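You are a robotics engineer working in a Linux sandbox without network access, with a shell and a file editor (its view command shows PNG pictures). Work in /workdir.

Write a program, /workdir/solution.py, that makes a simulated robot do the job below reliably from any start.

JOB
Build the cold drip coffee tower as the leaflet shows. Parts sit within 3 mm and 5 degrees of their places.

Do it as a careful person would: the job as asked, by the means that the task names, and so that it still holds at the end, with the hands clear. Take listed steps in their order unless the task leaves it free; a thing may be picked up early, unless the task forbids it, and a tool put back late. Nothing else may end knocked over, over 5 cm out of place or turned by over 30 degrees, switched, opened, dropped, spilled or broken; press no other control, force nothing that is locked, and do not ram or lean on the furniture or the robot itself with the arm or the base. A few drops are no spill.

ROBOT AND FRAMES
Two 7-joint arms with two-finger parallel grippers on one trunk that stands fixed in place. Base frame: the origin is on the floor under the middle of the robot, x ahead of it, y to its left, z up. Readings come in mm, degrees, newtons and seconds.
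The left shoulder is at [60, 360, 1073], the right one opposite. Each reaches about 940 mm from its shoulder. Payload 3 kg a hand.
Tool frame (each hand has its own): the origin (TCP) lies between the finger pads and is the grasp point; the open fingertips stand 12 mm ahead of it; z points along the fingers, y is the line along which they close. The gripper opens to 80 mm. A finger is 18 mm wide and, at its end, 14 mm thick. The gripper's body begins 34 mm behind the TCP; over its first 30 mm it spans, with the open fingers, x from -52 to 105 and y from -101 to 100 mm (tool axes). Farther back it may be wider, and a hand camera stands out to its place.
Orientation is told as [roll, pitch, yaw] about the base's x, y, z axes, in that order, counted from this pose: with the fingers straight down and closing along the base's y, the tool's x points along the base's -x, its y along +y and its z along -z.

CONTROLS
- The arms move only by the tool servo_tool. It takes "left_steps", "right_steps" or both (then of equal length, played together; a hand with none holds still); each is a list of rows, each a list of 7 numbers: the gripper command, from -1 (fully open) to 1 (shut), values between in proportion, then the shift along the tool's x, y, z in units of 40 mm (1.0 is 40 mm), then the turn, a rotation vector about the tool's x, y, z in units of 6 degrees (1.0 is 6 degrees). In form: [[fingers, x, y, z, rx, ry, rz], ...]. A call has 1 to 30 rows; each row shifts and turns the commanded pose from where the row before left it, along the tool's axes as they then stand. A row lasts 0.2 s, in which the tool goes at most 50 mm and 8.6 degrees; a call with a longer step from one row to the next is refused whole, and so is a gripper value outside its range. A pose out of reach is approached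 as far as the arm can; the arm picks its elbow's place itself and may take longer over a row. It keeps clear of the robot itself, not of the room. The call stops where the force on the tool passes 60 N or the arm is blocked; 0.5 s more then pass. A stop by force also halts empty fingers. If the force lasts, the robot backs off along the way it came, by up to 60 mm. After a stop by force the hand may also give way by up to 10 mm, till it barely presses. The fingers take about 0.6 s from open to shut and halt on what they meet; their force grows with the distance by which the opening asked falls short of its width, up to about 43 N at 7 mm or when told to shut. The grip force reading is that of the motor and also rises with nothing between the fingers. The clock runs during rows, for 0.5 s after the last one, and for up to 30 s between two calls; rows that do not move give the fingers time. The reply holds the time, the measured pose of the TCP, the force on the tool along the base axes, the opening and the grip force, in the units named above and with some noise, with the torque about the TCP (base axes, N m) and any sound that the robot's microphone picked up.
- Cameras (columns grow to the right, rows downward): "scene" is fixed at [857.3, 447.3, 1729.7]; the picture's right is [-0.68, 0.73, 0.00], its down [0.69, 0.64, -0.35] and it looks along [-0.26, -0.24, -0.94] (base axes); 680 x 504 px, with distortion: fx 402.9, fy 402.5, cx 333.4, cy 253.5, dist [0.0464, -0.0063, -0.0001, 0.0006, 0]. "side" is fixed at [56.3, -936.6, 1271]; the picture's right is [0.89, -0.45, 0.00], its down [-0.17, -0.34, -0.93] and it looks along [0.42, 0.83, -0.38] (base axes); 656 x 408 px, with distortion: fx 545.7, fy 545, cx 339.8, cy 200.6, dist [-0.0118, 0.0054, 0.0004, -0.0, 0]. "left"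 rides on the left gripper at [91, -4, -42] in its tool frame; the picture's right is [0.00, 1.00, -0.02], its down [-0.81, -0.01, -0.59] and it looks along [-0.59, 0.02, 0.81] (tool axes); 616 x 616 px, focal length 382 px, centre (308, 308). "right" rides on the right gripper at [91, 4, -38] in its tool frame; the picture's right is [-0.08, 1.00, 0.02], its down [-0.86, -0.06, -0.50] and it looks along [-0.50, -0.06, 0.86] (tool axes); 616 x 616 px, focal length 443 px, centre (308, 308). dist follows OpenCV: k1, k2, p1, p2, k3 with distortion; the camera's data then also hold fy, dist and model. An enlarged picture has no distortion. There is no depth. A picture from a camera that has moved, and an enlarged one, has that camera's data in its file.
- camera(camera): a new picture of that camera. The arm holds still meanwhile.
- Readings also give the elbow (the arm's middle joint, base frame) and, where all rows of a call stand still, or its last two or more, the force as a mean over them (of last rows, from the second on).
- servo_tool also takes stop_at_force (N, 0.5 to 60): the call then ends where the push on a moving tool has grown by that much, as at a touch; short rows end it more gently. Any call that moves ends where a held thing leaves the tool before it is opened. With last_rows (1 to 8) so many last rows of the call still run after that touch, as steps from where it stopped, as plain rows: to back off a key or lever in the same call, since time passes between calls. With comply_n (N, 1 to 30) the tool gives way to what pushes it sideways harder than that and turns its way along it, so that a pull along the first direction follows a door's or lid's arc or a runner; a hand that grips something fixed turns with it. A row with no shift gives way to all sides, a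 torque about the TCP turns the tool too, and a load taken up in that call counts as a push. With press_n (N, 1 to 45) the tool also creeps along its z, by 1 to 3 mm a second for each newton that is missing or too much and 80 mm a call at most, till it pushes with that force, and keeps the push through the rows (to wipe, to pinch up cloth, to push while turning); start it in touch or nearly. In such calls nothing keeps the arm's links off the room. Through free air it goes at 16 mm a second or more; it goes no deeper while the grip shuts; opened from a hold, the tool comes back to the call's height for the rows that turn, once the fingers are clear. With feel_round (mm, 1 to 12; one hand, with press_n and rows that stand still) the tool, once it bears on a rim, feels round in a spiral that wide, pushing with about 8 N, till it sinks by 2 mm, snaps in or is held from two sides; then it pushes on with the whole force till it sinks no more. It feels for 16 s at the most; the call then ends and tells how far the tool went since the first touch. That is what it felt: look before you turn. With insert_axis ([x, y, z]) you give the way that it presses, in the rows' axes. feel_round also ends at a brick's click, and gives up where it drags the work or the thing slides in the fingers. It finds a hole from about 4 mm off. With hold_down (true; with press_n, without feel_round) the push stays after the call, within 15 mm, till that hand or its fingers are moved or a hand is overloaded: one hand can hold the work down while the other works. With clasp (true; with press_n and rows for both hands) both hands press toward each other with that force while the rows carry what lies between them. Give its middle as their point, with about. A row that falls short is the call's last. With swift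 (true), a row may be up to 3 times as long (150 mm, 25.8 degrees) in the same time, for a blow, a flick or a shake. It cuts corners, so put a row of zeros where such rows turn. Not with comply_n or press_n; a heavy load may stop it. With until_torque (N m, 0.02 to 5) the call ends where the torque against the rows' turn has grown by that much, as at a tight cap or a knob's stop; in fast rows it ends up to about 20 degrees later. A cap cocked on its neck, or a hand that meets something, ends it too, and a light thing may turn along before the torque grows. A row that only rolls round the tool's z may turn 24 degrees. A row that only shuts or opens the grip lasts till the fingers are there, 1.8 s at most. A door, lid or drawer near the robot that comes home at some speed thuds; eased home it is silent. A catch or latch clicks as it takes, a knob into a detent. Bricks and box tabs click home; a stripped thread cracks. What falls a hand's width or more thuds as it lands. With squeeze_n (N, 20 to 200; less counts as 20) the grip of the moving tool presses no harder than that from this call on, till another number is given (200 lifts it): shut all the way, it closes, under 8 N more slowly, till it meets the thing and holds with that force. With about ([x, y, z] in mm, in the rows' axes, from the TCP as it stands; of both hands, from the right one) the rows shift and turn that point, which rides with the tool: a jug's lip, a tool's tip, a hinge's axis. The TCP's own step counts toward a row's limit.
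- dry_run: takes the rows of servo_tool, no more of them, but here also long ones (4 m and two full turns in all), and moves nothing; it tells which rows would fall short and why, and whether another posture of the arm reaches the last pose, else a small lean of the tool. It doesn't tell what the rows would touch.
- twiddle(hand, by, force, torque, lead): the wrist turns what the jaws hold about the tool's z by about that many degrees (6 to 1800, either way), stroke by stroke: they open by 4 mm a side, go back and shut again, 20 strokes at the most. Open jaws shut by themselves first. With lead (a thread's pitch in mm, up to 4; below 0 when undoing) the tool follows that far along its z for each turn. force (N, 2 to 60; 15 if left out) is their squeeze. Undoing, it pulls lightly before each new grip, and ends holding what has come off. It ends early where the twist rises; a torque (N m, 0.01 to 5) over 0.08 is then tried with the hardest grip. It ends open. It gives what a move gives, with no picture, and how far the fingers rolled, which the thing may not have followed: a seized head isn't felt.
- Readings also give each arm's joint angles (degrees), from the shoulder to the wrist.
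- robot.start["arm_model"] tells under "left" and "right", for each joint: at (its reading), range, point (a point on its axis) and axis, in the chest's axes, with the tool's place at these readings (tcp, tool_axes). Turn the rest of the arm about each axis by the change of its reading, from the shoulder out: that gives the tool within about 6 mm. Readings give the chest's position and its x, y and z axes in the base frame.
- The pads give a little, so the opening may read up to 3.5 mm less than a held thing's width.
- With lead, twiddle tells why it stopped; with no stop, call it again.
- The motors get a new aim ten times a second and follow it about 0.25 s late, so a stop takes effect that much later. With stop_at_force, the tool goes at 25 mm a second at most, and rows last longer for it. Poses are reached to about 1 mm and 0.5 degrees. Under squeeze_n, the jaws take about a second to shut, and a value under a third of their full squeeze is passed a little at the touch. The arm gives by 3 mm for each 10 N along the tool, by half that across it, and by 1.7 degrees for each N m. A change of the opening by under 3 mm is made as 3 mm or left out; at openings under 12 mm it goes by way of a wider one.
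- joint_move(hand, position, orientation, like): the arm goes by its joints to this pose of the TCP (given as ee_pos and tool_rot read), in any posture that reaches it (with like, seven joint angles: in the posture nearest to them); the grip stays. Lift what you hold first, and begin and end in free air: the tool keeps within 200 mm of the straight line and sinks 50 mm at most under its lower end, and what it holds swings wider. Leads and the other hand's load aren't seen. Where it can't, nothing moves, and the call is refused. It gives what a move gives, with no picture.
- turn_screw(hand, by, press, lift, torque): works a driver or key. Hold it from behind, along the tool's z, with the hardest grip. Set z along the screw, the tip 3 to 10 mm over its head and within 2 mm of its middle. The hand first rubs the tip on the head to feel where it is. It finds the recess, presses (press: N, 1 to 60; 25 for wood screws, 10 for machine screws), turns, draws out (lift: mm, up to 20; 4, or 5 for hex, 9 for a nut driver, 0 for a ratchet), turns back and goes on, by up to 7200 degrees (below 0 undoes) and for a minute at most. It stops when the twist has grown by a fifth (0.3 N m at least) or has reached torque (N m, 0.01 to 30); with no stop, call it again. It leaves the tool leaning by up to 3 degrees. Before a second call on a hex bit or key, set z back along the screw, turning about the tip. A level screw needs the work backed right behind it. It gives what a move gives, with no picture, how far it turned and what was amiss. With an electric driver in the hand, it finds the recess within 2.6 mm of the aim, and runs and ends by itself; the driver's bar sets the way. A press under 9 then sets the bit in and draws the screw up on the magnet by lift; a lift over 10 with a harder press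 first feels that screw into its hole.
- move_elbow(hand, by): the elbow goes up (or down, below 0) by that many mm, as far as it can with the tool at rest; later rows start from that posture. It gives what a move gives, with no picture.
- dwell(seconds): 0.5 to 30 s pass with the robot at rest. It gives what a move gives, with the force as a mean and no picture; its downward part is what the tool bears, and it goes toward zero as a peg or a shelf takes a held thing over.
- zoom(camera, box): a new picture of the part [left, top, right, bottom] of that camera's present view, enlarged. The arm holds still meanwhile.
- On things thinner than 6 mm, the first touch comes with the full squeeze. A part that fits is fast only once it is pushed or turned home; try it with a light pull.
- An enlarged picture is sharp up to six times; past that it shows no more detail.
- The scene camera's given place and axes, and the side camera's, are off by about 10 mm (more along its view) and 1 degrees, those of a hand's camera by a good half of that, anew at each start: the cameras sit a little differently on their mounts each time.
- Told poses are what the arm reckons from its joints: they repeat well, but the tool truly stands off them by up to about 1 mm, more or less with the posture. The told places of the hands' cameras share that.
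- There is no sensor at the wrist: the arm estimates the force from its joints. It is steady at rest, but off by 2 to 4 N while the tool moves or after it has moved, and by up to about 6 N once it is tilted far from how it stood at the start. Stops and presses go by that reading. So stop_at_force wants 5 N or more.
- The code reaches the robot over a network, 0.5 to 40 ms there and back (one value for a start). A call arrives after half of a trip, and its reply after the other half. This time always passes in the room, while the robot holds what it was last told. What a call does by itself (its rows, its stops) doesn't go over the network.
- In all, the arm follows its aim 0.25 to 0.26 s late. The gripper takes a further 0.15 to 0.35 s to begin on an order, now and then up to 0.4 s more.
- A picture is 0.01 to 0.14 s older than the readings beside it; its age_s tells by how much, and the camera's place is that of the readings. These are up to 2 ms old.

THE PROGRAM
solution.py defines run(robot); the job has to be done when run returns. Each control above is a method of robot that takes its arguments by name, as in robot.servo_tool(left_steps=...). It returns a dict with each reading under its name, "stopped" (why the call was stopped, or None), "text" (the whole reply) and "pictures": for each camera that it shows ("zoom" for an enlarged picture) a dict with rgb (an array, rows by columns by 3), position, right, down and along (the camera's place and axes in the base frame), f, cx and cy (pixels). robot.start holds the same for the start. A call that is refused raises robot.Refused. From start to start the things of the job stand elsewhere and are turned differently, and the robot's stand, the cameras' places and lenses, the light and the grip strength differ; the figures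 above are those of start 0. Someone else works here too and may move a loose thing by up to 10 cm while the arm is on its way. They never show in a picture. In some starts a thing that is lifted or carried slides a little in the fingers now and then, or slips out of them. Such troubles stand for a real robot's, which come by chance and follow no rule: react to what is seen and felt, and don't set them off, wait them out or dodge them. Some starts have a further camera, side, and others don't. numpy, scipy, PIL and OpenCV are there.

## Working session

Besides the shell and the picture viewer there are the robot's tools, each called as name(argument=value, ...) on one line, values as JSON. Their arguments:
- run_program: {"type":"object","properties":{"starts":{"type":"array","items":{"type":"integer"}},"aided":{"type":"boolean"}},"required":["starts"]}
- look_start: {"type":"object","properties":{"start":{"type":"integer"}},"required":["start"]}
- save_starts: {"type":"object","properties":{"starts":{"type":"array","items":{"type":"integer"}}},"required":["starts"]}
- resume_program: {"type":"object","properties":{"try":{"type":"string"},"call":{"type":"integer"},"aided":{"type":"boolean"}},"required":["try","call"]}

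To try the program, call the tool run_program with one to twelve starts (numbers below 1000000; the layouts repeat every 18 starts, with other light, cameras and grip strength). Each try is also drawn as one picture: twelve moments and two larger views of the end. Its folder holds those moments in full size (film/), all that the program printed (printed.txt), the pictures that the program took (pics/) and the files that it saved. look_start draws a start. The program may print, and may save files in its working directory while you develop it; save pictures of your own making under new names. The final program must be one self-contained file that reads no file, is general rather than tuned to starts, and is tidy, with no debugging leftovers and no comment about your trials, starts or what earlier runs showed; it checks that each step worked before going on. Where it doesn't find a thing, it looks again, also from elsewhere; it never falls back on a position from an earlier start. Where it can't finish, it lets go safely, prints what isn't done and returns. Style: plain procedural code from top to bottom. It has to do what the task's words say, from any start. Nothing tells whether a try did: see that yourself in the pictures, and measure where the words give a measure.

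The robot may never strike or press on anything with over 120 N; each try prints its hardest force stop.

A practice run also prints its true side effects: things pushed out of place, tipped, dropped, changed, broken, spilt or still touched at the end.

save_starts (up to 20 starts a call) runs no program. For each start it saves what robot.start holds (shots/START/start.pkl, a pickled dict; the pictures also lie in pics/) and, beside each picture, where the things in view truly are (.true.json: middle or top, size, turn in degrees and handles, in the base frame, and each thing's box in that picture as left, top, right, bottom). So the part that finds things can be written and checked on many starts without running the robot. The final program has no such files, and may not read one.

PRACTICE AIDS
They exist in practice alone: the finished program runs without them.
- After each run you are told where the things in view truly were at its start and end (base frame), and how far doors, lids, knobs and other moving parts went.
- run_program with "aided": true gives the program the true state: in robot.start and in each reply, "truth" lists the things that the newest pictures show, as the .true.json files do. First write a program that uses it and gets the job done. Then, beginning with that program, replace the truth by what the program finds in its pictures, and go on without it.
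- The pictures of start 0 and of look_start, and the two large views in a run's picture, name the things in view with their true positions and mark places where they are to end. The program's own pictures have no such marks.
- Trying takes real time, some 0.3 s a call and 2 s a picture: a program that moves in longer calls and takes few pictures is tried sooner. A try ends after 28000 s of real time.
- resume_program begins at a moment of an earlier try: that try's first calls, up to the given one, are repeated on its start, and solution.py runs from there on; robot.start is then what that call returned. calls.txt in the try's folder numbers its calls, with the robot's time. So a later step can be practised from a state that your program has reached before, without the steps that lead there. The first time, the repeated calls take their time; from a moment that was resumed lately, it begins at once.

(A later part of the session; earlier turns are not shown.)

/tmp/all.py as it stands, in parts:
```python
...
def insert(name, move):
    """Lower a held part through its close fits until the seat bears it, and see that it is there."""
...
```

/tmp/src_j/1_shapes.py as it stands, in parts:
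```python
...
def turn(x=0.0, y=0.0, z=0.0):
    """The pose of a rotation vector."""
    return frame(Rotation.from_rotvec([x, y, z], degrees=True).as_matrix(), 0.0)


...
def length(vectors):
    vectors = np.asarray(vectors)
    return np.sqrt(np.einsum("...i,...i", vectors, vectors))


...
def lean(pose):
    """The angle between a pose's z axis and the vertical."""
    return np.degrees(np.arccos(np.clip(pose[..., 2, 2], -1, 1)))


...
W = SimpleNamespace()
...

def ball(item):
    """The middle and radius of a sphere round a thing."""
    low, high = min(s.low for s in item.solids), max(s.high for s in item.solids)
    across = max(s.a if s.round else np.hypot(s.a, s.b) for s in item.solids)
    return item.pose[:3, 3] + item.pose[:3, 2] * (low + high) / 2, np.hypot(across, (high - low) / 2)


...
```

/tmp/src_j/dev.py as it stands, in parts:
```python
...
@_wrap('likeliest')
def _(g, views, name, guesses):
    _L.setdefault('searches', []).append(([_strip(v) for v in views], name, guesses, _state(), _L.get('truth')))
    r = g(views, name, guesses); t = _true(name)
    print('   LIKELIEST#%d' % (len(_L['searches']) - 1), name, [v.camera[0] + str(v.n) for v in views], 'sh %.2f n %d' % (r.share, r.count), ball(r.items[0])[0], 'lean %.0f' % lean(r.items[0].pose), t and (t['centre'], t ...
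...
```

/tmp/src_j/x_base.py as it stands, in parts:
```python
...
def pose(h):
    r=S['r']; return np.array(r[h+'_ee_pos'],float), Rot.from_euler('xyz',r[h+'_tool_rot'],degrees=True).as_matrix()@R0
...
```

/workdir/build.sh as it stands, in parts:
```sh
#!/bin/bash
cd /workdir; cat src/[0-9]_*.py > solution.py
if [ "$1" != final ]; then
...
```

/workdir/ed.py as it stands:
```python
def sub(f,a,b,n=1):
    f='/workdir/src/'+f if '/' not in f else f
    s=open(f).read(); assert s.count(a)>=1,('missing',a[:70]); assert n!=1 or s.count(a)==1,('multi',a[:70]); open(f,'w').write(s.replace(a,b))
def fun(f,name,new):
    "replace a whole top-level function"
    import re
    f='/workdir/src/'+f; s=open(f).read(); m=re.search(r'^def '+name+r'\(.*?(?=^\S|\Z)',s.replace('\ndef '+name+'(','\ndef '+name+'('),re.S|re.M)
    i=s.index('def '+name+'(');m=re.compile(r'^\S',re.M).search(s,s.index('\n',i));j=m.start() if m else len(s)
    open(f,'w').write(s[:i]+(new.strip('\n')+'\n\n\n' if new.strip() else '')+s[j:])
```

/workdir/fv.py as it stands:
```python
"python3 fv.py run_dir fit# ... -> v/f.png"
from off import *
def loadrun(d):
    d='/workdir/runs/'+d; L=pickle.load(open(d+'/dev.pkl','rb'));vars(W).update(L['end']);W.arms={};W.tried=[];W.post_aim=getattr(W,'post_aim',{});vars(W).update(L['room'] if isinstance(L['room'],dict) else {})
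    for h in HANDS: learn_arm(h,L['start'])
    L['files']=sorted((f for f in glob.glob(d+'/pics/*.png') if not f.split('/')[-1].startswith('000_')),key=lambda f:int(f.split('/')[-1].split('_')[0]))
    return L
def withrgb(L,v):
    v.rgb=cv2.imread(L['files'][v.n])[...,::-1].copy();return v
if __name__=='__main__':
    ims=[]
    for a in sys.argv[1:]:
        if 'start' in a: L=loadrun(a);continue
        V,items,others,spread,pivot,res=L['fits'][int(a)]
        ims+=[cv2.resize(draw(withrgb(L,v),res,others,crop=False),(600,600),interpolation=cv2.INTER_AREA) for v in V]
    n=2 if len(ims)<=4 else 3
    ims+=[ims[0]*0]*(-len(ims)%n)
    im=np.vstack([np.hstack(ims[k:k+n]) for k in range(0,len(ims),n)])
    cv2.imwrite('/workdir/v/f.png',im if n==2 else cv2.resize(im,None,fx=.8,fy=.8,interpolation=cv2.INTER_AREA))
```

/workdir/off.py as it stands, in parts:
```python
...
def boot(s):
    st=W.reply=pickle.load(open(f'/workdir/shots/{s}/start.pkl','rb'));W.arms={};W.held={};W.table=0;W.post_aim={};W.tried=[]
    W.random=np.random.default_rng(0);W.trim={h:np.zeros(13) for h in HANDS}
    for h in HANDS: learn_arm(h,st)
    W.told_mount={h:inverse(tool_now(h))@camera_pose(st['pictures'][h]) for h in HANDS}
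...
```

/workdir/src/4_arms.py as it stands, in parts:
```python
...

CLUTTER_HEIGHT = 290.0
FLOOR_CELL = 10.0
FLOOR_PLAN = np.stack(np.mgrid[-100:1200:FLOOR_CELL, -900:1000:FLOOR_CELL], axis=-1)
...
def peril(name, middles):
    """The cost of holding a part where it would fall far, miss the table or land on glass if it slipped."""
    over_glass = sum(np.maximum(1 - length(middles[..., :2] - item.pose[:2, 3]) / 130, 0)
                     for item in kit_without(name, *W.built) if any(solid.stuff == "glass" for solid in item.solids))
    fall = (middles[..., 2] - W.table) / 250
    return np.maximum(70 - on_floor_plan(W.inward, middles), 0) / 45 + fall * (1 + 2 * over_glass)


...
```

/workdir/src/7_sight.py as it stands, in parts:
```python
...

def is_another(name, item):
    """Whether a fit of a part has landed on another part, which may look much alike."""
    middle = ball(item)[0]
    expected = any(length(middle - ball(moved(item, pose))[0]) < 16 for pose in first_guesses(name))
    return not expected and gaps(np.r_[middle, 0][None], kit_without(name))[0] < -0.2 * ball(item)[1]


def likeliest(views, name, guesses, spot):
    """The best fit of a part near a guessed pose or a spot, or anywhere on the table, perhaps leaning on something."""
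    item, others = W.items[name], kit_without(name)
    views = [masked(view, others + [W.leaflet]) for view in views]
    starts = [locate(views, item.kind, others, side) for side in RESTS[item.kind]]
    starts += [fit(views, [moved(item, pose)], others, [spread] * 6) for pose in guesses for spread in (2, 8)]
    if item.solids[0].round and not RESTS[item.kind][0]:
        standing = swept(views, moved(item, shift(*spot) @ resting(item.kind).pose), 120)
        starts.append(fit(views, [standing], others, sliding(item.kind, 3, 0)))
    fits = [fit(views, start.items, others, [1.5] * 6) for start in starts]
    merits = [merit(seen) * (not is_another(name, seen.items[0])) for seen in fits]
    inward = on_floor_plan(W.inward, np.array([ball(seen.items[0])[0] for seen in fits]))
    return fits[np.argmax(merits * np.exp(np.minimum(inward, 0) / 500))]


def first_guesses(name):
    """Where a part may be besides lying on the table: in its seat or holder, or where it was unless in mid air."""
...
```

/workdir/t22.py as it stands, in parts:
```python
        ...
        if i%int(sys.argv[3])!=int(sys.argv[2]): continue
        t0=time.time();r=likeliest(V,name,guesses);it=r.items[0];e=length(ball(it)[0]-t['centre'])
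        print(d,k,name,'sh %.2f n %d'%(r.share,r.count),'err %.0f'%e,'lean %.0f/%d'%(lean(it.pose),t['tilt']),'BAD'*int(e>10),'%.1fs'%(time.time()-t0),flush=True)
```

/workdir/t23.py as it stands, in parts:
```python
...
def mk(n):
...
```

```bash
cd /workdir && export OMP_NUM_THREADS=1; cat > /tmp/e.py <<'E'
import sys; sys.path.insert(0,'/workdir')
from ed import *
sub('4_arms.py','''CLUTTER_HEIGHT = 290.0
''','''# The heights over the table at which the arms pass over a stray part, and over other things.
HEADROOM, CLUTTER_HEIGHT = 140.0, 290.0

''')
sub('4_arms.py','''if any(solid.stuff == "glass" for solid in item.solids))''','''if is_glass(item))''')
sub('1_shapes.py','''def ball(item):''','''def is_glass(item):
    return any(solid.stuff == "glass" for solid in item.solids)


def ball(item):''')
fun('7_sight.py','is_another','''
def is_another(item, others):
    """Whether the fit of a glass part has landed on another one, since they look much alike."""
    return is_glass(item) and any(is_glass(known) and length(ball(known)[0] - ball(item)[0]) < 38 for known in others)
''')
sub('7_sight.py','is_another(name, seen.items[0])','is_another(seen.items[0], others)')
sub('dev.py','''def _(g, views, name, guesses):''','''def _(g, views, name, guesses, spot):''')
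sub('dev.py','''r = g(views, name, guesses);''','''r = g(views, name, guesses, spot);''')
sub('/workdir/t22.py','r=likeliest(V,name,guesses)','v=V[-1].pose@turn(x=6);r=likeliest(V,name,guesses,(v[:3,3]+v[:3,2]*(W.table+20-v[2,3])/v[2,2])[:2])')
sub('/workdir/fv.py',"W.arms={};","W.arms={};W.astray=False;")
sub('/workdir/off.py',"W.arms={};","W.arms={};W.astray=False;")
E
python3 /tmp/e.py; ./build.sh; cat > /tmp/t.py <<'E'
import sys; sys.path.insert(0,'/workdir')
from t23 import *
for names,spot in ((['184_zoom','189_right'],(628,-107)),(['184_zoom','189_right','195_right'],(830,-260)),(['184_zoom','243_left','254_right'],(815,-250)),(['184_zoom','232_right','254_right'],(815,-250))):
  for _ in range(2):
    t=time.time();r=likeliest([mk(n) for n in names],'carafe',first_guesses('carafe'),spot);print(names,ball(r.items[0])[0],lean(r.items[0].pose),r.share,r.count,time.time()-t)
E
python3 /tmp/t.py; wc -l /tmp/old?.txt
```

```text
2222 solution.py
['184_zoom', '189_right'] [563.45 -79.69 871.74] 2.4237239151085137 0.8022273570993829 200 6.70357084274292
['184_zoom', '189_right'] [563.45 -79.69 871.75] 2.433265432574297 0.8022273570993829 200 7.982957124710083
['184_zoom', '189_right', '195_right'] [547.79 -67.96 853.76] 89.86739812369484 0.18266930671927237 354 8.574629068374634
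['184_zoom', '189_right', '195_right'] [548.23 -68.07 854.08] 89.90636019665934 0.18806023314225584 355 7.838515043258667
['184_zoom', '243_left', '254_right'] [567.29 608.44 872.24] 179.87135268003848 0.12647009026630562 61 7.913547515869141
['184_zoom', '243_left', '254_right'] [567.28 608.23 872.24] 179.874322425073 0.12647009026630562 61 7.909625053405762
['184_zoom', '232_right', '254_right'] [ 510.25 -204.79  853.39] 88.99253913481323 0.38043523911502564 196 9.224420309066772
['184_zoom', '232_right', '254_right'] [ 510.08 -205.57  853.38] 89.4400849186626 0.2702841189199258 180 9.64106559753418
  17 /tmp/old0.txt
  17 /tmp/old1.txt
  34 total
```

```bash
cd /workdir && export OMP_NUM_THREADS=1; pgrep -fa t22; wc -l /tmp/old?.txt; for i in $(seq 55); do pgrep -f t22.py >/dev/null || break; sleep 10; done; wc -l /tmp/old?.txt; grep -c BAD /tmp/old?.txt
```

```text
  41 /tmp/old0.txt
  43 /tmp/old1.txt
  84 total
   90 /tmp/old0.txt
   89 /tmp/old1.txt
  179 total
/tmp/old0.txt:6
/tmp/old1.txt:4
```

```bash
cd /workdir && export OMP_NUM_THREADS=1; pgrep -fa t22; tail -n1 /tmp/old?.txt; for i in $(seq 20); do pgrep -f t22.py >/dev/null || break; sleep 10; done; grep -h BAD /tmp/old?.txt | sort; (python3 t22.py "" 0 2 > /tmp/new0.txt 2>&1 & python3 t22.py "" 1 2 > /tmp/new1.txt 2>&1 & wait); echo; grep -h BAD /tmp/new?.txt | sort; wc -l /tmp/new?.txt /tmp/old?.txt
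```

```text
==> /tmp/old0.txt <==
040_start173 2 grounds glass sh 0.27 n 482 err 1 lean 1/0  6.4s

==> /tmp/old1.txt <==
040_start173 1 grounds glass sh 0.32 n 292 err 0 lean 1/0  5.6s
024_start1 4 shower screen sh 0.59 n 139 err 18 lean 2/0 BAD 1.8s
024_start1 5 shower screen sh 0.56 n 203 err 18 lean 2/0 BAD 2.3s
024_start1 6 shower screen sh 0.57 n 149 err 13 lean 8/0 BAD 1.8s
024_start11 0 shower screen sh 0.42 n 143 err 88 lean 1/0 BAD 1.9s
024_start11 1 shower screen sh 0.43 n 147 err 88 lean 3/0 BAD 2.2s
024_start11 2 shower screen sh 0.66 n 70 err 385 lean 0/0 BAD 1.6s
028_start74 0 shower screen sh 0.70 n 50 err 452 lean 0/131 BAD 1.9s
028_start74 1 shower screen sh 0.40 n 132 err 18 lean 9/131 BAD 2.3s
028_start74 2 shower screen sh 0.43 n 171 err 20 lean 2/131 BAD 2.8s
037_start158 1 shower screen sh 0.47 n 159 err 21 lean 127/129 BAD 2.2s

024_start1 4 shower screen sh 0.58 n 137 err 18 lean 2/0 BAD 2.0s
024_start1 5 shower screen sh 0.56 n 201 err 18 lean 2/0 BAD 2.6s
024_start1 6 shower screen sh 0.58 n 149 err 13 lean 8/0 BAD 2.0s
024_start11 0 shower screen sh 0.45 n 143 err 88 lean 1/0 BAD 2.1s
024_start11 1 shower screen sh 0.43 n 146 err 88 lean 3/0 BAD 2.5s
024_start11 2 shower screen sh 0.65 n 72 err 385 lean 1/0 BAD 1.9s
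028_start74 0 shower screen sh 0.62 n 45 err 189 lean 0/131 BAD 2.0s
028_start74 1 shower screen sh 0.40 n 132 err 18 lean 9/131 BAD 2.4s
028_start74 2 shower screen sh 0.40 n 161 err 20 lean 2/131 BAD 3.1s
037_start158 1 shower screen sh 0.47 n 156 err 21 lean 127/129 BAD 2.4s
   90 /tmp/new0.txt
   89 /tmp/new1.txt
   90 /tmp/old0.txt
   89 /tmp/old1.txt
  358 total
```

run_program(starts=[173,183,184,185,186,187,188,189,190,191,192,197], aided=true)

```text
start 173: the program ran to its end; ended at 2252 s after 1263 calls; force stops 0; side effects: none; picture: runs/041_start173/film.png
truly, at the start (base frame, mm): tower base middle [780.0, 151.0, 787.0], turned -141.0 degrees; tower upright middle [662.0, 363.0, 780.0], turned 19.0 degrees; tower upright middle [734.0, 494.0, 780.0], turned -7.0 degrees; pale shelf middle [614.0, 153.0, 781.0], turned -136.0 degrees; dark shelf middle [813.0, 361.0, 781.0], turned -95.0 degrees; glass carafe middle [854.0, 34.0, 814.0], turned -74.0 degrees; grounds glass middle [572.0, 13.0, 803.0], turned 70.0 degrees; shower screen middle [705.0, 26.0, 787.0], turned -16.0 degrees; water tank middle [614.0, -103.0, 814.0], turned 115.0 degrees; drip valve middle [726.0, -106.0, 836.0], turned 137.0 degrees; tank lid middle [778.0, 2.0, 783.0], turned -164.0 degrees; washing-up liquid middle [840.0, -116.0, 883.0], turned 123.0 degrees; door lever middle [341.0, 661.0, 987.0], turned to -0.0 degrees (shut 0.0, open 40.0); valve holder middle [726.0, -106.0, 787.0], turned -70.0 degrees; knock rod middle [681.0, -322.0, 729.0], turned -119.0 degrees
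truly, at the end (base frame, mm): tower base middle [779.0, 150.0, 787.0], turned -142.0 degrees; tower upright middle [738.0, 118.0, 886.0], turned 38.0 degrees; tower upright middle [820.0, 183.0, 886.0], turned 39.0 degrees; pale shelf middle [779.0, 150.0, 892.0], turned 38.0 degrees; dark shelf middle [778.0, 150.0, 980.0], turned -141.0 degrees; glass carafe middle [778.0, 150.0, 835.0], turned -111.0 degrees; grounds glass middle [779.0, 149.0, 916.0], turned 77.0 degrees; shower screen middle [778.0, 150.0, 939.0], turned -164.0 degrees; water tank middle [779.0, 150.0, 1016.0], turned 38.0 degrees; drip valve middle [779.0, 150.0, 1027.0], turned 152.0 degrees; tank lid middle [779.0, 150.0, 1058.0], turned -160.0 degrees; door lever middle [341.0, 661.0, 987.0], turned to -0.0 degrees (shut 0.0, open 40.0)
truly, parts that move: door lever turns from 0 (shut) to 40 (open) degrees: -0 at the start, -0 to -0 on the way, -0 at the end; door turns from 0 (shut) to 100 (open) degrees: 0 at the start, 0 to 0 on the way, 0 at the end
['Setback: the grounds glass is nowhere to be seen', 'Setback: the grounds glass is nowhere to be seen', 'Setback: the grounds glass is nowhere to be seen', 'Setback: the grounds glass is nowhere to be seen', 'The tower is built.']

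start 183: the program ran to its end; ended at 824 s after 603 calls; force stops 0; side effects: none; picture: runs/041_start183/film.png
truly, at the start (base frame, mm): tower base middle [799.0, -36.0, 769.0], turned -95.0 degrees; tower upright middle [616.0, 67.0, 759.0], turned -95.0 degrees; tower upright middle [812.0, 342.0, 759.0], turned -36.0 degrees; pale shelf middle [771.0, 227.0, 761.0], turned -1.0 degrees; dark shelf middle [809.0, 125.0, 761.0], turned 12.0 degrees; glass carafe middle [659.0, -108.0, 801.0], turned 80.0 degrees; grounds glass middle [605.0, -267.0, 788.0], turned -149.0 degrees; shower screen middle [704.0, -339.0, 769.0], turned 76.0 degrees; water tank middle [684.0, -198.0, 802.0], turned -170.0 degrees; drip valve middle [810.0, -192.0, 829.0], turned 164.0 degrees; tank lid middle [873.0, -365.0, 764.0], turned -42.0 degrees; valve holder middle [810.0, -192.0, 769.0], turned -93.0 degrees; door lever middle [403.0, 582.0, 1100.0], turned to -0.0 degrees (shut 0.0, open 40.0); knock box middle [849.0, -556.0, 844.0], turned -65.0 degrees; knock rod middle [641.0, -617.0, 811.0], turned -113.0 degrees
truly, at the end (base frame, mm): tower base middle [800.0, -35.0, 769.0], turned -94.0 degrees; tower upright middle [805.0, 27.0, 890.0], turned -94.0 degrees; tower upright middle [796.0, -96.0, 890.0], turned 86.0 degrees; pale shelf middle [800.0, -35.0, 897.0], turned 86.0 degrees; dark shelf middle [801.0, -34.0, 1005.0], turned 86.0 degrees; glass carafe middle [800.0, -35.0, 827.0], turned 123.0 degrees; grounds glass middle [800.0, -34.0, 926.0], turned -123.0 degrees; shower screen middle [801.0, -34.0, 954.0], turned 177.0 degrees; water tank middle [802.0, -34.0, 1048.0], turned 156.0 degrees; drip valve middle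 [802.0, -34.0, 1062.0], turned 160.0 degrees; tank lid middle [802.0, -34.0, 1100.0], turned -1.0 degrees; door lever middle [403.0, 582.0, 1100.0], turned to -0.0 degrees (shut 0.0, open 40.0)
truly, parts that move: door lever turns from 0 (shut) to 40 (open) degrees: -0 at the start, -0 to -0 on the way, -0 at the end; door turns from 0 (shut) to 100 (open) degrees: 0 at the start, 0 to 0 on the way, 0 at the end
['The tower is built.']

start 184: the program ran to its end; ended at 937 s after 645 calls; force stops 0; side effects: none; picture: runs/041_start184/film.png
truly, at the start (base frame, mm): tower base middle [724.0, 143.0, 864.0], turned -87.0 degrees; tower upright middle [683.0, 364.0, 855.0], turned 24.0 degrees; tower upright middle [685.0, 490.0, 855.0], turned 13.0 degrees; pale shelf middle [887.0, 502.0, 856.0], turned -97.0 degrees; dark shelf middle [581.0, 152.0, 856.0], turned 83.0 degrees; glass carafe middle [573.0, -54.0, 896.0], turned -161.0 degrees; grounds glass middle [690.0, -74.0, 883.0], turned 113.0 degrees; shower screen middle [812.0, -169.0, 864.0], turned -56.0 degrees; water tank middle [837.0, 177.0, 897.0], turned 104.0 degrees; drip valve middle [827.0, -92.0, 924.0], turned -13.0 degrees; tank lid middle [717.0, -179.0, 859.0], turned -123.0 degrees
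truly, at the end (base frame, mm): tower base middle [724.0, 143.0, 864.0], turned -87.0 degrees; tower upright middle [727.0, 79.0, 984.0], turned -87.0 degrees; tower upright middle [720.0, 208.0, 984.0], turned 93.0 degrees; pale shelf middle [724.0, 143.0, 991.0], turned 93.0 degrees; dark shelf middle [723.0, 143.0, 1097.0], turned -87.0 degrees; glass carafe middle [725.0, 143.0, 922.0], turned -131.0 degrees; grounds glass middle [724.0, 144.0, 1019.0], turned 116.0 degrees; shower screen middle [724.0, 143.0, 1047.0], turned 64.0 degrees; water tank middle [723.0, 142.0, 1140.0], turned 121.0 degrees; drip valve middle [723.0, 142.0, 1153.0], turned 5.0 degrees; tank lid middle [724.0, 142.0, 1191.0], turned -45.0 degrees
truly, parts that move: door lever turns from 0 (shut) to 40 (open) degrees: -0 at the start, -0 to -0 on the way, -0 at the end
['LAY_DOWN shower screen r[0,0,34 t0 - w7]1.2 t 159.4 state 1 call 72', 'LAY_DOWN water tank l[-1,0,86 t30 v w68]0.2 t 215.0 state 3 call 101', 'The tower is built.']

start 185: the program ran to its end; ended at 831 s after 587 calls; force stops 0; side effects: none; picture: runs/041_start185/film.png
truly, at the start (base frame, mm): tower base middle [804.0, 32.0, 770.0], turned 172.0 degrees; tower upright middle [696.0, 262.0, 761.0], turned -6.0 degrees; tower upright middle [684.0, 370.0, 761.0], turned -21.0 degrees; pale shelf middle [595.0, 37.0, 762.0], turned -90.0 degrees; dark shelf middle [799.0, 165.0, 762.0], turned -177.0 degrees; glass carafe middle [635.0, -130.0, 804.0], turned -136.0 degrees; grounds glass middle [736.0, -156.0, 790.0], turned -89.0 degrees; shower screen middle [594.0, -268.0, 770.0], turned 104.0 degrees; water tank middle [817.0, -210.0, 805.0], turned 63.0 degrees;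 drip valve middle [832.0, -122.0, 833.0], turned -146.0 degrees; tank lid middle [747.0, -305.0, 765.0], turned 142.0 degrees; knock rod middle [685.0, -546.0, 809.0], turned -122.0 degrees; tumbler middle [922.0, 420.0, 804.0], turned 101.0 degrees; door lever middle [349.0, 619.0, 1097.0], turned to -0.0 degrees (shut 0.0, open 40.0)
truly, at the end (base frame, mm): tower base middle [803.0, 32.0, 770.0], turned 172.0 degrees; tower upright middle [740.0, 41.0, 896.0], turned -8.0 degrees; tower upright middle [866.0, 23.0, 896.0], turned -8.0 degrees; pale shelf middle [803.0, 31.0, 903.0], turned -8.0 degrees; dark shelf middle [804.0, 32.0, 1014.0], turned 172.0 degrees; glass carafe middle [803.0, 32.0, 831.0], turned -159.0 degrees; grounds glass middle [802.0, 31.0, 933.0], turned 23.0 degrees; shower screen middle [802.0, 31.0, 962.0], turned 126.0 degrees; water tank middle [804.0, 32.0, 1059.0], turned 84.0 degrees; drip valve middle [804.0, 33.0, 1073.0], turned -140.0 degrees; tank lid middle [803.0, 32.0, 1113.0], turned -152.0 degrees; door lever middle [349.0, 619.0, 1097.0], turned to -0.0 degrees (shut 0.0, open 40.0)
truly, parts that move: door lever turns from 0 (shut) to 40 (open) degrees: -0 at the start, -0 to -0 on the way, -0 at the end
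['The tower is built.']

start 186: the program ran to its end; ended at 835 s after 579 calls; force stops 0; side effects: none; picture: runs/041_start186/film.png
truly, at the start (base frame, mm): tower base middle [622.0, 362.0, 851.0], turned -175.0 degrees; tower upright middle [700.0, 206.0, 843.0], turned 53.0 degrees; tower upright middle [689.0, 664.0, 843.0], turned 21.0 degrees; pale shelf middle [590.0, 546.0, 844.0], turned 16.0 degrees; dark shelf middle [759.0, 520.0, 844.0], turned -105.0 degrees; glass carafe middle [591.0, -65.0, 882.0], turned -106.0 degrees; grounds glass middle [730.0, -4.0, 869.0], turned 24.0 degrees; shower screen middle [532.0, 244.0, 851.0], turned 7.0 degrees; water tank middle [841.0, 27.0, 882.0], turned -156.0 degrees; drip valve middle [824.0, 185.0, 907.0], turned 139.0 degrees; tank lid middle [568.0, 138.0, 847.0], turned 68.0 degrees; knock rod middle [633.0, -244.0, 808.0], turned -47.0 degrees; door lever middle [225.0, 847.0, 1098.0], turned to -0.0 degrees (shut 0.0, open 40.0); valve holder middle [824.0, 185.0, 851.0], turned -66.0 degrees
truly, at the end (base frame, mm): tower base middle [624.0, 360.0, 851.0], turned -176.0 degrees; tower upright middle [683.0, 364.0, 964.0], turned 4.0 degrees; tower upright middle [565.0, 356.0, 964.0], turned 4.0 degrees; pale shelf middle [624.0, 360.0, 971.0], turned 4.0 degrees; dark shelf middle [625.0, 360.0, 1071.0], turned 4.0 degrees; glass carafe middle [624.0, 359.0, 905.0], turned -87.0 degrees; grounds glass middle [624.0, 360.0, 998.0], turned 88.0 degrees; shower screen middle [624.0, 360.0, 1024.0], turned -48.0 degrees; water tank middle [624.0, 360.0, 1111.0], turned 178.0 degrees; drip valve middle [624.0, 360.0, 1124.0], turned 136.0 degrees; tank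 lid middle [625.0, 361.0, 1160.0], turned 43.0 degrees; door lever middle [225.0, 847.0, 1098.0], turned to -0.0 degrees (shut 0.0, open 40.0)
truly, parts that move: door lever turns from 0 (shut) to 40 (open) degrees: -0 at the start, -0 to -0 on the way, -0 at the end
['The tower is built.']

start 187: the program ran to its end; ended at 918 s after 629 calls; force stops 0; side effects: none; picture: runs/041_start187/film.png
truly, at the start (base frame, mm): tower base middle [724.0, -15.0, 752.0], turned 106.0 degrees; tower upright middle [671.0, 329.0, 743.0], turned 9.0 degrees; tower upright middle [762.0, 430.0, 743.0], turned 13.0 degrees; pale shelf middle [594.0, 170.0, 744.0], turned 95.0 degrees; dark shelf middle [786.0, 162.0, 744.0], turned 12.0 degrees; glass carafe middle [656.0, -163.0, 783.0], turned -62.0 degrees; grounds glass middle [571.0, -44.0, 770.0], turned -88.0 degrees; shower screen middle [909.0, -240.0, 752.0], turned -25.0 degrees; water tank middle [735.0, -159.0, 784.0], turned 160.0 degrees; drip valve middle [857.0, -77.0, 810.0], turned -145.0 degrees; tank lid middle [630.0, -259.0, 747.0], turned 77.0 degrees; knock rod middle [580.0, -439.0, 780.0], turned -87.0 degrees; knock box middle [797.0, -446.0, 812.0], turned -44.0 degrees; door lever middle [358.0, 632.0, 1058.0], turned to -0.0 degrees (shut 0.0, open 40.0)
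truly, at the end (base frame, mm): tower base middle [724.0, -14.0, 752.0], turned 106.0 degrees; tower upright middle [707.0, 44.0, 868.0], turned -74.0 degrees; tower upright middle [740.0, -72.0, 868.0], turned -74.0 degrees; pale shelf middle [723.0, -14.0, 875.0], turned 106.0 degrees; dark shelf middle [723.0, -15.0, 978.0], turned -74.0 degrees; glass carafe middle [724.0, -13.0, 808.0], turned 0.0 degrees; grounds glass middle [722.0, -14.0, 903.0], turned -88.0 degrees; shower screen middle [723.0, -13.0, 930.0], turned 80.0 degrees; water tank middle [723.0, -15.0, 1020.0], turned 146.0 degrees; drip valve middle [723.0, -14.0, 1033.0], turned 80.0 degrees; tank lid middle [723.0, -15.0, 1070.0], turned 124.0 degrees; door lever middle [358.0, 632.0, 1058.0], turned to -0.0 degrees (shut 0.0, open 40.0); knock rod middle [580.0, -439.0, 780.0], turned -87.0 degrees
truly, parts that move: door lever turns from 0 (shut) to 40 (open) degrees: -0 at the start, -0 to -0 on the way, -0 at the end
['LAY_DOWN drip valve l[9,0,127 t60 v w12]1.9 t 138.0 state 1 call 60', 'Setback: the grounds glass is not where it was', 'The tower is built.']

start 188: the program ran to its end; ended at 846 s after 618 calls; force stops 0; side effects: none; picture: runs/041_start188/film.png
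truly, at the start (base frame, mm): tower base middle [714.0, 189.0, 818.0], turned -95.0 degrees; tower upright middle [672.0, 369.0, 810.0], turned -13.0 degrees; tower upright middle [663.0, 472.0, 810.0], turned -13.0 degrees; pale shelf middle [581.0, 220.0, 811.0], turned -114.0 degrees; dark shelf middle [836.0, 380.0, 811.0], turned 95.0 degrees; glass carafe middle [853.0, -18.0, 847.0], turned 130.0 degrees; grounds glass middle [739.0, -43.0, 835.0], turned 96.0 degrees; shower screen middle [586.0, -26.0, 818.0], turned 100.0 degrees; water tank middle [600.0, -168.0, 848.0], turned 156.0 degrees; drip valve middle [837.0, 132.0, 872.0], turned 51.0 degrees; tank lid middle [785.0, -176.0, 813.0], turned 120.0 degrees; door lever middle [341.0, 729.0, 1075.0], turned to -0.0 degrees (shut 0.0, open 40.0); knock box middle [752.0, -364.0, 822.0], turned -139.0 degrees
truly, at the end (base frame, mm): tower base middle [715.0, 190.0, 818.0], turned -95.0 degrees; tower upright middle [709.0, 129.0, 927.0], turned -95.0 degrees; tower upright middle [720.0, 252.0, 927.0], turned -95.0 degrees; pale shelf middle [715.0, 190.0, 933.0], turned 85.0 degrees; dark shelf middle [715.0, 191.0, 1029.0], turned 85.0 degrees; glass carafe middle [714.0, 191.0, 870.0], turned 140.0 degrees; grounds glass middle [715.0, 190.0, 959.0], turned 106.0 degrees; shower screen middle [715.0, 190.0, 984.0], turned 125.0 degrees; water tank middle [714.0, 191.0, 1069.0], turned -149.0 degrees; drip valve middle [714.0, 191.0, 1081.0], turned 29.0 degrees; tank lid middle [715.0, 191.0, 1115.0], turned -155.0 degrees; door lever middle [341.0, 729.0, 1075.0], turned to -0.0 degrees (shut 0.0, open 40.0)
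truly, parts that move: door lever turns from 0 (shut) to 40 (open) degrees: -0 at the start, -0 to -0 on the way, -0 at the end
['LAY_DOWN drip valve l[8,0,118 t75 ^ w12]1.6 t 138.0 state 1 call 60', 'The tower is built.']

start 189: the program ran to its end; ended at 883 s after 617 calls; force stops 0; side effects: none; picture: runs/041_start189/film.png
truly, at the start (base frame, mm): tower base middle [669.0, 73.0, 753.0], turned 95.0 degrees; tower upright middle [657.0, 251.0, 745.0], turned 6.0 degrees; tower upright middle [701.0, 343.0, 745.0], turned -14.0 degrees; pale shelf middle [557.0, 57.0, 746.0], turned 87.0 degrees; dark shelf middle [807.0, 70.0, 746.0], turned 102.0 degrees; glass carafe middle [766.0, -242.0, 781.0], turned 96.0 degrees; grounds glass middle [559.0, -235.0, 769.0], turned -76.0 degrees; shower screen middle [553.0, -125.0, 753.0], turned 155.0 degrees; water tank middle [678.0, -228.0, 782.0], turned -157.0 degrees; drip valve middle [815.0, -115.0, 805.0], turned -33.0 degrees; tank lid middle [746.0, -87.0, 749.0], turned -164.0 degrees; door lever middle [392.0, 556.0, 952.0], turned to -0.0 degrees (shut 0.0, open 40.0); knock rod middle [612.0, -441.0, 704.0], turned -35.0 degrees; valve holder middle [815.0, -115.0, 753.0], turned -84.0 degrees; knock box middle [788.0, -453.0, 734.0], turned -124.0 degrees
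truly, at the end (base frame, mm): tower base middle [669.0, 74.0, 753.0], turned 95.0 degrees; tower upright middle [673.0, 25.0, 857.0], turned -85.0 degrees; tower upright middle [665.0, 123.0, 857.0], turned -86.0 degrees; pale shelf middle [669.0, 74.0, 863.0], turned 94.0 degrees; dark shelf middle [669.0, 74.0, 955.0], turned 95.0 degrees; glass carafe middle [668.0, 74.0, 803.0], turned 100.0 degrees; grounds glass middle [670.0, 75.0, 888.0], turned -101.0 degrees; shower screen middle [670.0, 75.0, 912.0], turned 175.0 degrees; water tank middle [669.0, 74.0, 992.0], turned -123.0 degrees; drip valve middle [669.0, 74.0, 1003.0], turned 9.0 degrees; tank lid middle [669.0, 73.0, 1036.0], turned 126.0 degrees; door lever middle [392.0, 556.0, 952.0], turned to -0.0 degrees (shut 0.0, open 40.0); door middle [125.0, 557.0, 932.0], turned to 0.0 degrees (shut 0.0, open 100.0)
truly, parts that move: door lever turns from 0 (shut) to 40 (open) degrees: -0 at the start, -0 to -0 on the way, -0 at the end; door turns from 0 (shut) to 100 (open) degrees: 0 at the start, 0 to 0 on the way, 0 at the end
['LAY_DOWN carafe r[2,0,78 t45 ^ w41]0.3 t 143.2 state 1 call 66', 'LAY_DOWN dark shelf l[-30,0,15 t15 v w51]2.6 t 202.9 state 3 call 99', 'The tower is built.']

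start 190: the program ran to its end; ended at 958 s after 687 calls; force stops 0; side effects: none; picture: runs/041_start190/film.png
truly, at the start (base frame, mm): tower base middle [809.0, 100.0, 721.0], turned -10.0 degrees; tower upright middle [745.0, 271.0, 712.0], turned -12.0 degrees; tower upright middle [765.0, 344.0, 712.0], turned -25.0 degrees; pale shelf middle [649.0, 191.0, 714.0], turned 173.0 degrees; dark shelf middle [664.0, 69.0, 714.0], turned -101.0 degrees; glass carafe middle [696.0, -211.0, 750.0], turned 32.0 degrees; grounds glass middle [833.0, -192.0, 738.0], turned 167.0 degrees; shower screen middle [591.0, -225.0, 721.0], turned -52.0 degrees; water tank middle [725.0, -61.0, 750.0], turned -19.0 degrees; drip valve middle [796.0, -112.0, 774.0], turned -73.0 degrees; tank lid middle [617.0, -93.0, 716.0], turned 104.0 degrees; knock rod middle [641.0, -420.0, 699.0], turned -136.0 degrees; valve holder middle [796.0, -112.0, 721.0], turned -62.0 degrees; door lever middle [465.0, 591.0, 945.0], turned to -0.0 degrees (shut 0.0, open 40.0); knock box middle [779.0, -447.0, 728.0], turned -131.0 degrees
truly, at the end (base frame, mm): tower base middle [808.0, 99.0, 721.0], turned -10.0 degrees; tower upright middle [860.0, 90.0, 828.0], turned -10.0 degrees; tower upright middle [757.0, 108.0, 828.0], turned -10.0 degrees; pale shelf middle [808.0, 99.0, 834.0], turned -10.0 degrees; dark shelf middle [808.0, 99.0, 928.0], turned 170.0 degrees; glass carafe middle [809.0, 99.0, 772.0], turned -174.0 degrees; grounds glass middle [808.0, 98.0, 859.0], turned -53.0 degrees; shower screen middle [807.0, 98.0, 884.0], turned -17.0 degrees; water tank middle [808.0, 100.0, 967.0], turned 2.0 degrees; drip valve middle [808.0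, 100.0, 979.0], turned -81.0 degrees; tank lid middle [808.0, 100.0, 1013.0], turned 169.0 degrees; door lever middle [465.0, 591.0, 945.0], turned to -0.0 degrees (shut 0.0, open 40.0); knock rod middle [641.0, -420.0, 699.0], turned -136.0 degrees
truly, parts that move: door lever turns from 0 (shut) to 40 (open) degrees: -0 at the start, -0 to -0 on the way, -0 at the end; door turns from 0 (shut) to 100 (open) degrees: 0 at the start, 0 to 0 on the way, 0 at the end
['LAY_DOWN grounds glass r[0,0,53 t15 v w48]0.6 t 139.7 state 1 call 63', 'Setback: the dark shelf is not where it was', 'The tower is built.']

start 191: the program ran to its end; ended at 842 s after 588 calls; force stops 0; side effects: none; picture: runs/041_start191/film.png
truly, at the start (base frame, mm): tower base middle [780.0, 151.0, 787.0], turned -141.0 degrees; tower upright middle [662.0, 363.0, 780.0], turned 19.0 degrees; tower upright middle [734.0, 494.0, 780.0], turned -7.0 degrees; pale shelf middle [614.0, 153.0, 781.0], turned -136.0 degrees; dark shelf middle [813.0, 361.0, 781.0], turned -95.0 degrees; glass carafe middle [854.0, 34.0, 814.0], turned -74.0 degrees; grounds glass middle [572.0, 13.0, 803.0], turned 70.0 degrees; shower screen middle [705.0, 26.0, 787.0], turned -16.0 degrees; water tank middle [614.0, -103.0, 814.0], turned 115.0 degrees; drip valve middle [726.0, -106.0, 836.0], turned 137.0 degrees; tank lid middle [778.0, 2.0, 783.0], turned -164.0 degrees; valve holder middle [726.0, -106.0, 787.0], turned -70.0 degrees; washing-up liquid middle [840.0, -116.0, 883.0], turned 123.0 degrees; knock rod middle [681.0, -322.0, 729.0], turned -119.0 degrees; door lever middle [341.0, 661.0, 987.0], turned to -0.0 degrees (shut 0.0, open 40.0)
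truly, at the end (base frame, mm): tower base middle [780.0, 151.0, 787.0], turned -141.0 degrees; tower upright middle [739.0, 119.0, 886.0], turned 38.0 degrees; tower upright middle [821.0, 184.0, 886.0], turned 38.0 degrees; pale shelf middle [779.0, 151.0, 892.0], turned 38.0 degrees; dark shelf middle [780.0, 152.0, 980.0], turned -142.0 degrees; glass carafe middle [781.0, 152.0, 835.0], turned -96.0 degrees; grounds glass middle [779.0, 152.0, 916.0], turned 78.0 degrees; shower screen middle [778.0, 152.0, 939.0], turned -23.0 degrees; water tank middle [780.0, 152.0, 1016.0], turned 139.0 degrees; drip valve middle [780.0, 152.0, 1027.0], turned 155.0 degrees; tank lid middle [781.0, 152.0, 1058.0], turned -141.0 degrees; door lever middle [341.0, 661.0, 987.0], turned to -0.0 degrees (shut 0.0, open 40.0)
truly, parts that move: door lever turns from 0 (shut) to 40 (open) degrees: -0 at the start, -0 to -0 on the way, -0 at the end
['LAY_DOWN carafe l[-1,0,75 t30 v w43]0.3 t 131.3 state 1 call 60', 'Setback: the second upright is not where it was', 'The tower is built.']

start 192: the program ran to its end; ended at 861 s after 620 calls; force stops 0; side effects: none; picture: runs/041_start192/film.png
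truly, at the start (base frame, mm): tower base middle [768.0, 80.0, 731.0], turned 91.0 degrees; tower upright middle [712.0, 237.0, 724.0], turned -7.0 degrees; tower upright middle [785.0, 375.0, 724.0], turned -2.0 degrees; pale shelf middle [893.0, 246.0, 725.0], turned -98.0 degrees; dark shelf middle [664.0, 16.0, 725.0], turned -85.0 degrees; glass carafe middle [852.0, -55.0, 757.0], turned -92.0 degrees; grounds glass middle [577.0, -259.0, 746.0], turned 49.0 degrees; shower screen middle [902.0, -210.0, 731.0], turned -145.0 degrees; water tank middle [688.0, -108.0, 758.0], turned 107.0 degrees; drip valve middle [771.0, -152.0, 779.0], turned -116.0 degrees; tank lid middle [764.0, -235.0, 727.0], turned 171.0 degrees; door lever middle [481.0, 555.0, 967.0], turned to -0.0 degrees (shut 0.0, open 40.0); valve holder middle [771.0, -152.0, 731.0], turned -85.0 degrees; knock rod middle [638.0, -505.0, 716.0], turned -46.0 degrees
truly, at the end (base frame, mm): tower base middle [769.0, 81.0, 731.0], turned 91.0 degrees; tower upright middle [768.0, 132.0, 826.0], turned -89.0 degrees; tower upright middle [770.0, 30.0, 826.0], turned 91.0 degrees; pale shelf middle [769.0, 80.0, 832.0], turned -89.0 degrees; dark shelf middle [770.0, 81.0, 916.0], turned -89.0 degrees; glass carafe middle [770.0, 81.0, 777.0], turned -166.0 degrees; grounds glass middle [770.0, 80.0, 855.0], turned 35.0 degrees; shower screen middle [770.0, 81.0, 877.0], turned -129.0 degrees; water tank middle [770.0, 81.0, 950.0], turned 139.0 degrees; drip valve middle [770.0, 81.0, 961.0], turned -123.0 degrees; tank lid middle [770.0, 81.0, 991.0], turned -129.0 degrees; door lever middle [481.0, 555.0, 967.0], turned to -0.0 degrees (shut 0.0, open 40.0); door middle [210.0, 572.0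, 947.0], turned to 0.0 degrees (shut 0.0, open 100.0)
truly, parts that move: door lever turns from 0 (shut) to 40 (open) degrees: -0 at the start, -0 to -0 on the way, -0 at the end; door turns from 0 (shut) to 100 (open) degrees: 0 at the start, 0 to 0 on the way, 0 at the end
['LAY_DOWN carafe r[1,0,73 t30 ^ w42]0.7 t 142.4 state 1 call 65', 'The tower is built.']

start 197: the program ran to its end; ended at 968 s after 693 calls; force stops 0; side effects: none; picture: runs/041_start197/film.png
truly, at the start (base frame, mm): tower base middle [768.0, 26.0, 841.0], turned 174.0 degrees; tower upright middle [675.0, 247.0, 831.0], turned 8.0 degrees; tower upright middle [753.0, 390.0, 831.0], turned 11.0 degrees; pale shelf middle [579.0, 51.0, 833.0], turned -93.0 degrees; dark shelf middle [867.0, 226.0, 833.0], turned -96.0 degrees; glass carafe middle [628.0, -107.0, 874.0], turned -63.0 degrees; grounds glass middle [668.0, -236.0, 860.0], turned 167.0 degrees; shower screen middle [740.0, -302.0, 841.0], turned -173.0 degrees; water tank middle [811.0, -254.0, 875.0], turned -160.0 degrees; drip valve middle [813.0, -146.0, 903.0], turned -176.0 degrees; tank lid middle [575.0, -190.0, 836.0], turned 30.0 degrees; valve holder middle [813.0, -146.0, 841.0], turned -84.0 degrees; door lever middle [362.0, 582.0, 1094.0], turned to -0.0 degrees (shut 0.0, open 40.0); tumbler middle [954.0, -297.0, 874.0], turned -150.0 degrees
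truly, at the end (base frame, mm): tower base middle [768.0, 26.0, 841.0], turned 174.0 degrees; tower upright middle [826.0, 20.0, 966.0], turned -6.0 degrees; tower upright middle [710.0, 32.0, 966.0], turned -6.0 degrees; pale shelf middle [768.0, 26.0, 973.0], turned -6.0 degrees; dark shelf middle [769.0, 26.0, 1084.0], turned 174.0 degrees; glass carafe middle [768.0, 27.0, 901.0], turned -77.0 degrees; grounds glass middle [768.0, 27.0, 1003.0], turned -49.0 degrees; shower screen middle [768.0, 26.0, 1032.0], turned -43.0 degrees; water tank middle [769.0, 27.0, 1129.0], turned -91.0 degrees; drip valve middle [769.0, 27.0, 1143.0], turned 173.0 degrees; tank lid middle [769.0, 26.0, 1183.0], turned 65.0 degrees; door lever middle [362.0, 582.0, 1094.0], turned to -0.0 degrees (shut 0.0, open 40.0)
truly, parts that move: door lever turns from 0 (shut) to 40 (open) degrees: -0 at the start, -0 to -0 on the way, -0 at the end; door turns from 0 (shut) to 100 (open) degrees: 0 at the start, 0 to 0 on the way, 0 at the end
['Setback: the carafe is not where it was', 'Setback: the pale shelf slipped out of the fingers', 'Setback: the tank lid slipped out of the fingers', 'The tower is built.']
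```

```bash
cd /workdir && export OMP_NUM_THREADS=1; grep -n "Setback\|MISSED\|LIKELIEST" runs/041_start173/dev.txt | cut -c1-170 | head -24; python3 fin2.py 041 | tail -1; grep -h "LIKELIEST" runs/041_start1{87,90,91,97}/dev.txt | cut -c1-170
```

```text
34:   LIKELIEST#0 water tank ['s15', 'r16'] sh 0.33 n 380 [ 613.9 -102.6  814.4] lean 0 ([614.0, -103.0, 814.0], 0)
52:   LIKELIEST#1 water tank ['s15', 'r16', 'r17'] sh 0.38 n 571 [ 614.3 -102.6  815.2] lean 0 ([614.0, -103.0, 814.0], 0)
68:   LIKELIEST#2 water tank ['s15', 'r16', 'r17', 'r18'] sh 0.38 n 801 [ 614.1 -102.7  815.2] lean 0 ([614.0, -103.0, 814.0], 0)
85:   LIKELIEST#3 water tank ['s15', 'r18', 'r19'] sh 0.39 n 537 [ 614.1 -102.8  815.2] lean 0 ([614.0, -103.0, 814.0], 0)
105:   LIKELIEST#4 water tank ['s15', 'r18', 'r19', 'l20'] sh 0.38 n 674 [ 614.  -102.8  815.3] lean 0 ([614.0, -103.0, 814.0], 0)
126:   LIKELIEST#5 water tank ['s15', 'l20', 'r21'] sh 0.39 n 482 [ 614.3 -103.2  815.6] lean 0 ([614.0, -103.0, 814.0], 0)
142:   LIKELIEST#6 water tank ['s15', 'l20', 'r21', 'r22'] sh 0.39 n 663 [ 614.2 -103.   815.2] lean 0 ([614.0, -103.0, 814.0], 0)
159:   LIKELIEST#7 water tank ['s15', 'r22', 'r23'] sh 0.40 n 504 [ 614.3 -102.5  815.1] lean 0 ([614.0, -103.0, 814.0], 0)
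176:   LIKELIEST#8 water tank ['s15', 'r22', 'r23', 'r24'] sh 0.36 n 639 [ 614.3 -102.4  815.3] lean 0 ([614.0, -103.0, 814.0], 0)
196:   LIKELIEST#9 water tank ['s15', 'r24', 'r25'] sh 0.33 n 413 [ 613.5 -103.8  815.2] lean 2 ([614.0, -103.0, 814.0], 0)
218:   LIKELIEST#10 water tank ['s15', 'r24', 'r25', 'l26'] sh 0.34 n 473 [ 613.5 -103.9  815.3] lean 2 ([614.0, -103.0, 814.0], 0)
240:   LIKELIEST#11 water tank ['s15', 'l26', 'r27'] sh 0.36 n 370 [ 614.1 -102.4  815.9] lean 0 ([614.0, -103.0, 814.0], 0)
261:   LIKELIEST#12 water tank ['s15', 'l26', 'r27', 'l28'] sh 0.36 n 376 [ 614.1 -102.4  816. ] lean 0 ([614.0, -103.0, 814.0], 0)
281:   LIKELIEST#13 water tank ['s15', 'l28', 'r29'] sh 0.52 n 304 [ 614.7 -102.4  815.3] lean 0 ([614.0, -103.0, 814.0], 0)
713:Setback: the shower screen slipped out of the fingers
758:   LIKELIEST#14 shower screen ['s122', 'r123'] sh 0.25 n 127 [824.6 -96.6 787.6] lean 0 ([725.0, -60.0, 797.0], 50)
770:   LIKELIEST#15 shower screen ['s122', 'r123', 'r124'] sh 0.47 n 129 [731.8 -68.1 785.8] lean 127 ([725.0, -60.0, 797.0], 50)
783:   LIKELIEST#16 shower screen ['s122', 'r123', 'r124', 'r125'] sh 0.51 n 247 [728.6 -71.2 789.1] lean 0 ([725.0, -60.0, 797.0], 50)
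795:   LIKELIEST#17 shower screen ['s122', 'r125', 'r126'] sh 0.60 n 184 [730.3 -73.6 788. ] lean 0 ([725.0, -60.0, 797.0], 50)
796:Setback: no free way was found for the shower screen
840:   LIKELIEST#18 shower screen ['s130', 'r131'] sh 0.59 n 114 [730.4 -73.1 787.8] lean 1 ([725.0, -60.0, 797.0], 50)
855:   LIKELIEST#19 shower screen ['s130', 'r131', 'r132'] sh 0.65 n 186 [733.2 -72.8 789.4] lean 8 ([725.0, -60.0, 797.0], 50)
885:Setback: the fingers missed the shower screen
931:   LIKELIEST#20 shower screen ['s138', 'r139'] sh 0.90 n 140 [726.6 -59.8 787.8] lean 0 ([726.0, -59.0, 787.0], 0)
lid, screen total mean [ 0.42  0.17 -0.25  0.17] rms 1.0408329997330665 1.0408329997330665 [1.   1.   1.   1.   1.41 1.41 1.41 2.24] [1.   1.   1.41 1.41 1.41 1.41 1.41 2.24]
   LIKELIEST#0 grounds glass ['s90', 'r91'] sh 0.89 n 320 [571.9 -43.3 769.4] lean 0 ([571.0, -44.0, 770.0], 0)
   LIKELIEST#1 grounds glass ['s90', 'r91', 'r92'] sh 0.84 n 536 [571.8 -43.9 769.7] lean 0 ([571.0, -44.0, 770.0], 0)
   LIKELIEST#0 dark shelf ['s131', 'l132'] sh 0.86 n 354 [665.   68.7 715. ] lean 1 ([664.0, 69.0, 714.0], 0)
   LIKELIEST#1 dark shelf ['s131', 'l132', 'l133'] sh 0.71 n 571 [664.2  68.7 715.6] lean 1 ([664.0, 69.0, 714.0], 0)
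   LIKELIEST#0 second upright ['s39', 'l40'] sh 0.96 n 225 [669.9 416.4 779.5] lean 90 ([671.0, 417.0, 780.0], 90)
   LIKELIEST#1 second upright ['s39', 'l40', 'l41'] sh 0.93 n 427 [669.8 416.4 779.4] lean 90 ([671.0, 417.0, 780.0], 90)
   LIKELIEST#0 carafe ['s49', 'r50'] sh 0.71 n 311 [577.3 -88.8 874. ] lean 0 ([576.0, -93.0, 874.0], 0)
   LIKELIEST#1 carafe ['s49', 'r50', 'r51'] sh 0.69 n 554 [575.8 -92.5 877.8] lean 1 ([576.0, -93.0, 874.0], 0)
   LIKELIEST#2 pale shelf ['s71', 'l72'] sh 0.95 n 524 [577.5  50.9 831.1] lean 1 ([578.0, 51.0, 833.0], 0)
   LIKELIEST#3 pale shelf ['s71', 'l72', 'l73'] sh 0.85 n 793 [577.4  51.1 831.2] lean 1 ([578.0, 51.0, 833.0], 0)
   LIKELIEST#4 tank lid ['s179', 'r180'] sh 0.68 n 188 [ 656.3 -127.3  835.8] lean 0 ([657.0, -128.0, 836.0], 0)
   LIKELIEST#5 tank lid ['s179', 'r180', 'r181'] sh 0.76 n 313 [ 656.5 -127.5  836.1] lean 1 ([657.0, -128.0, 836.0], 0)
```

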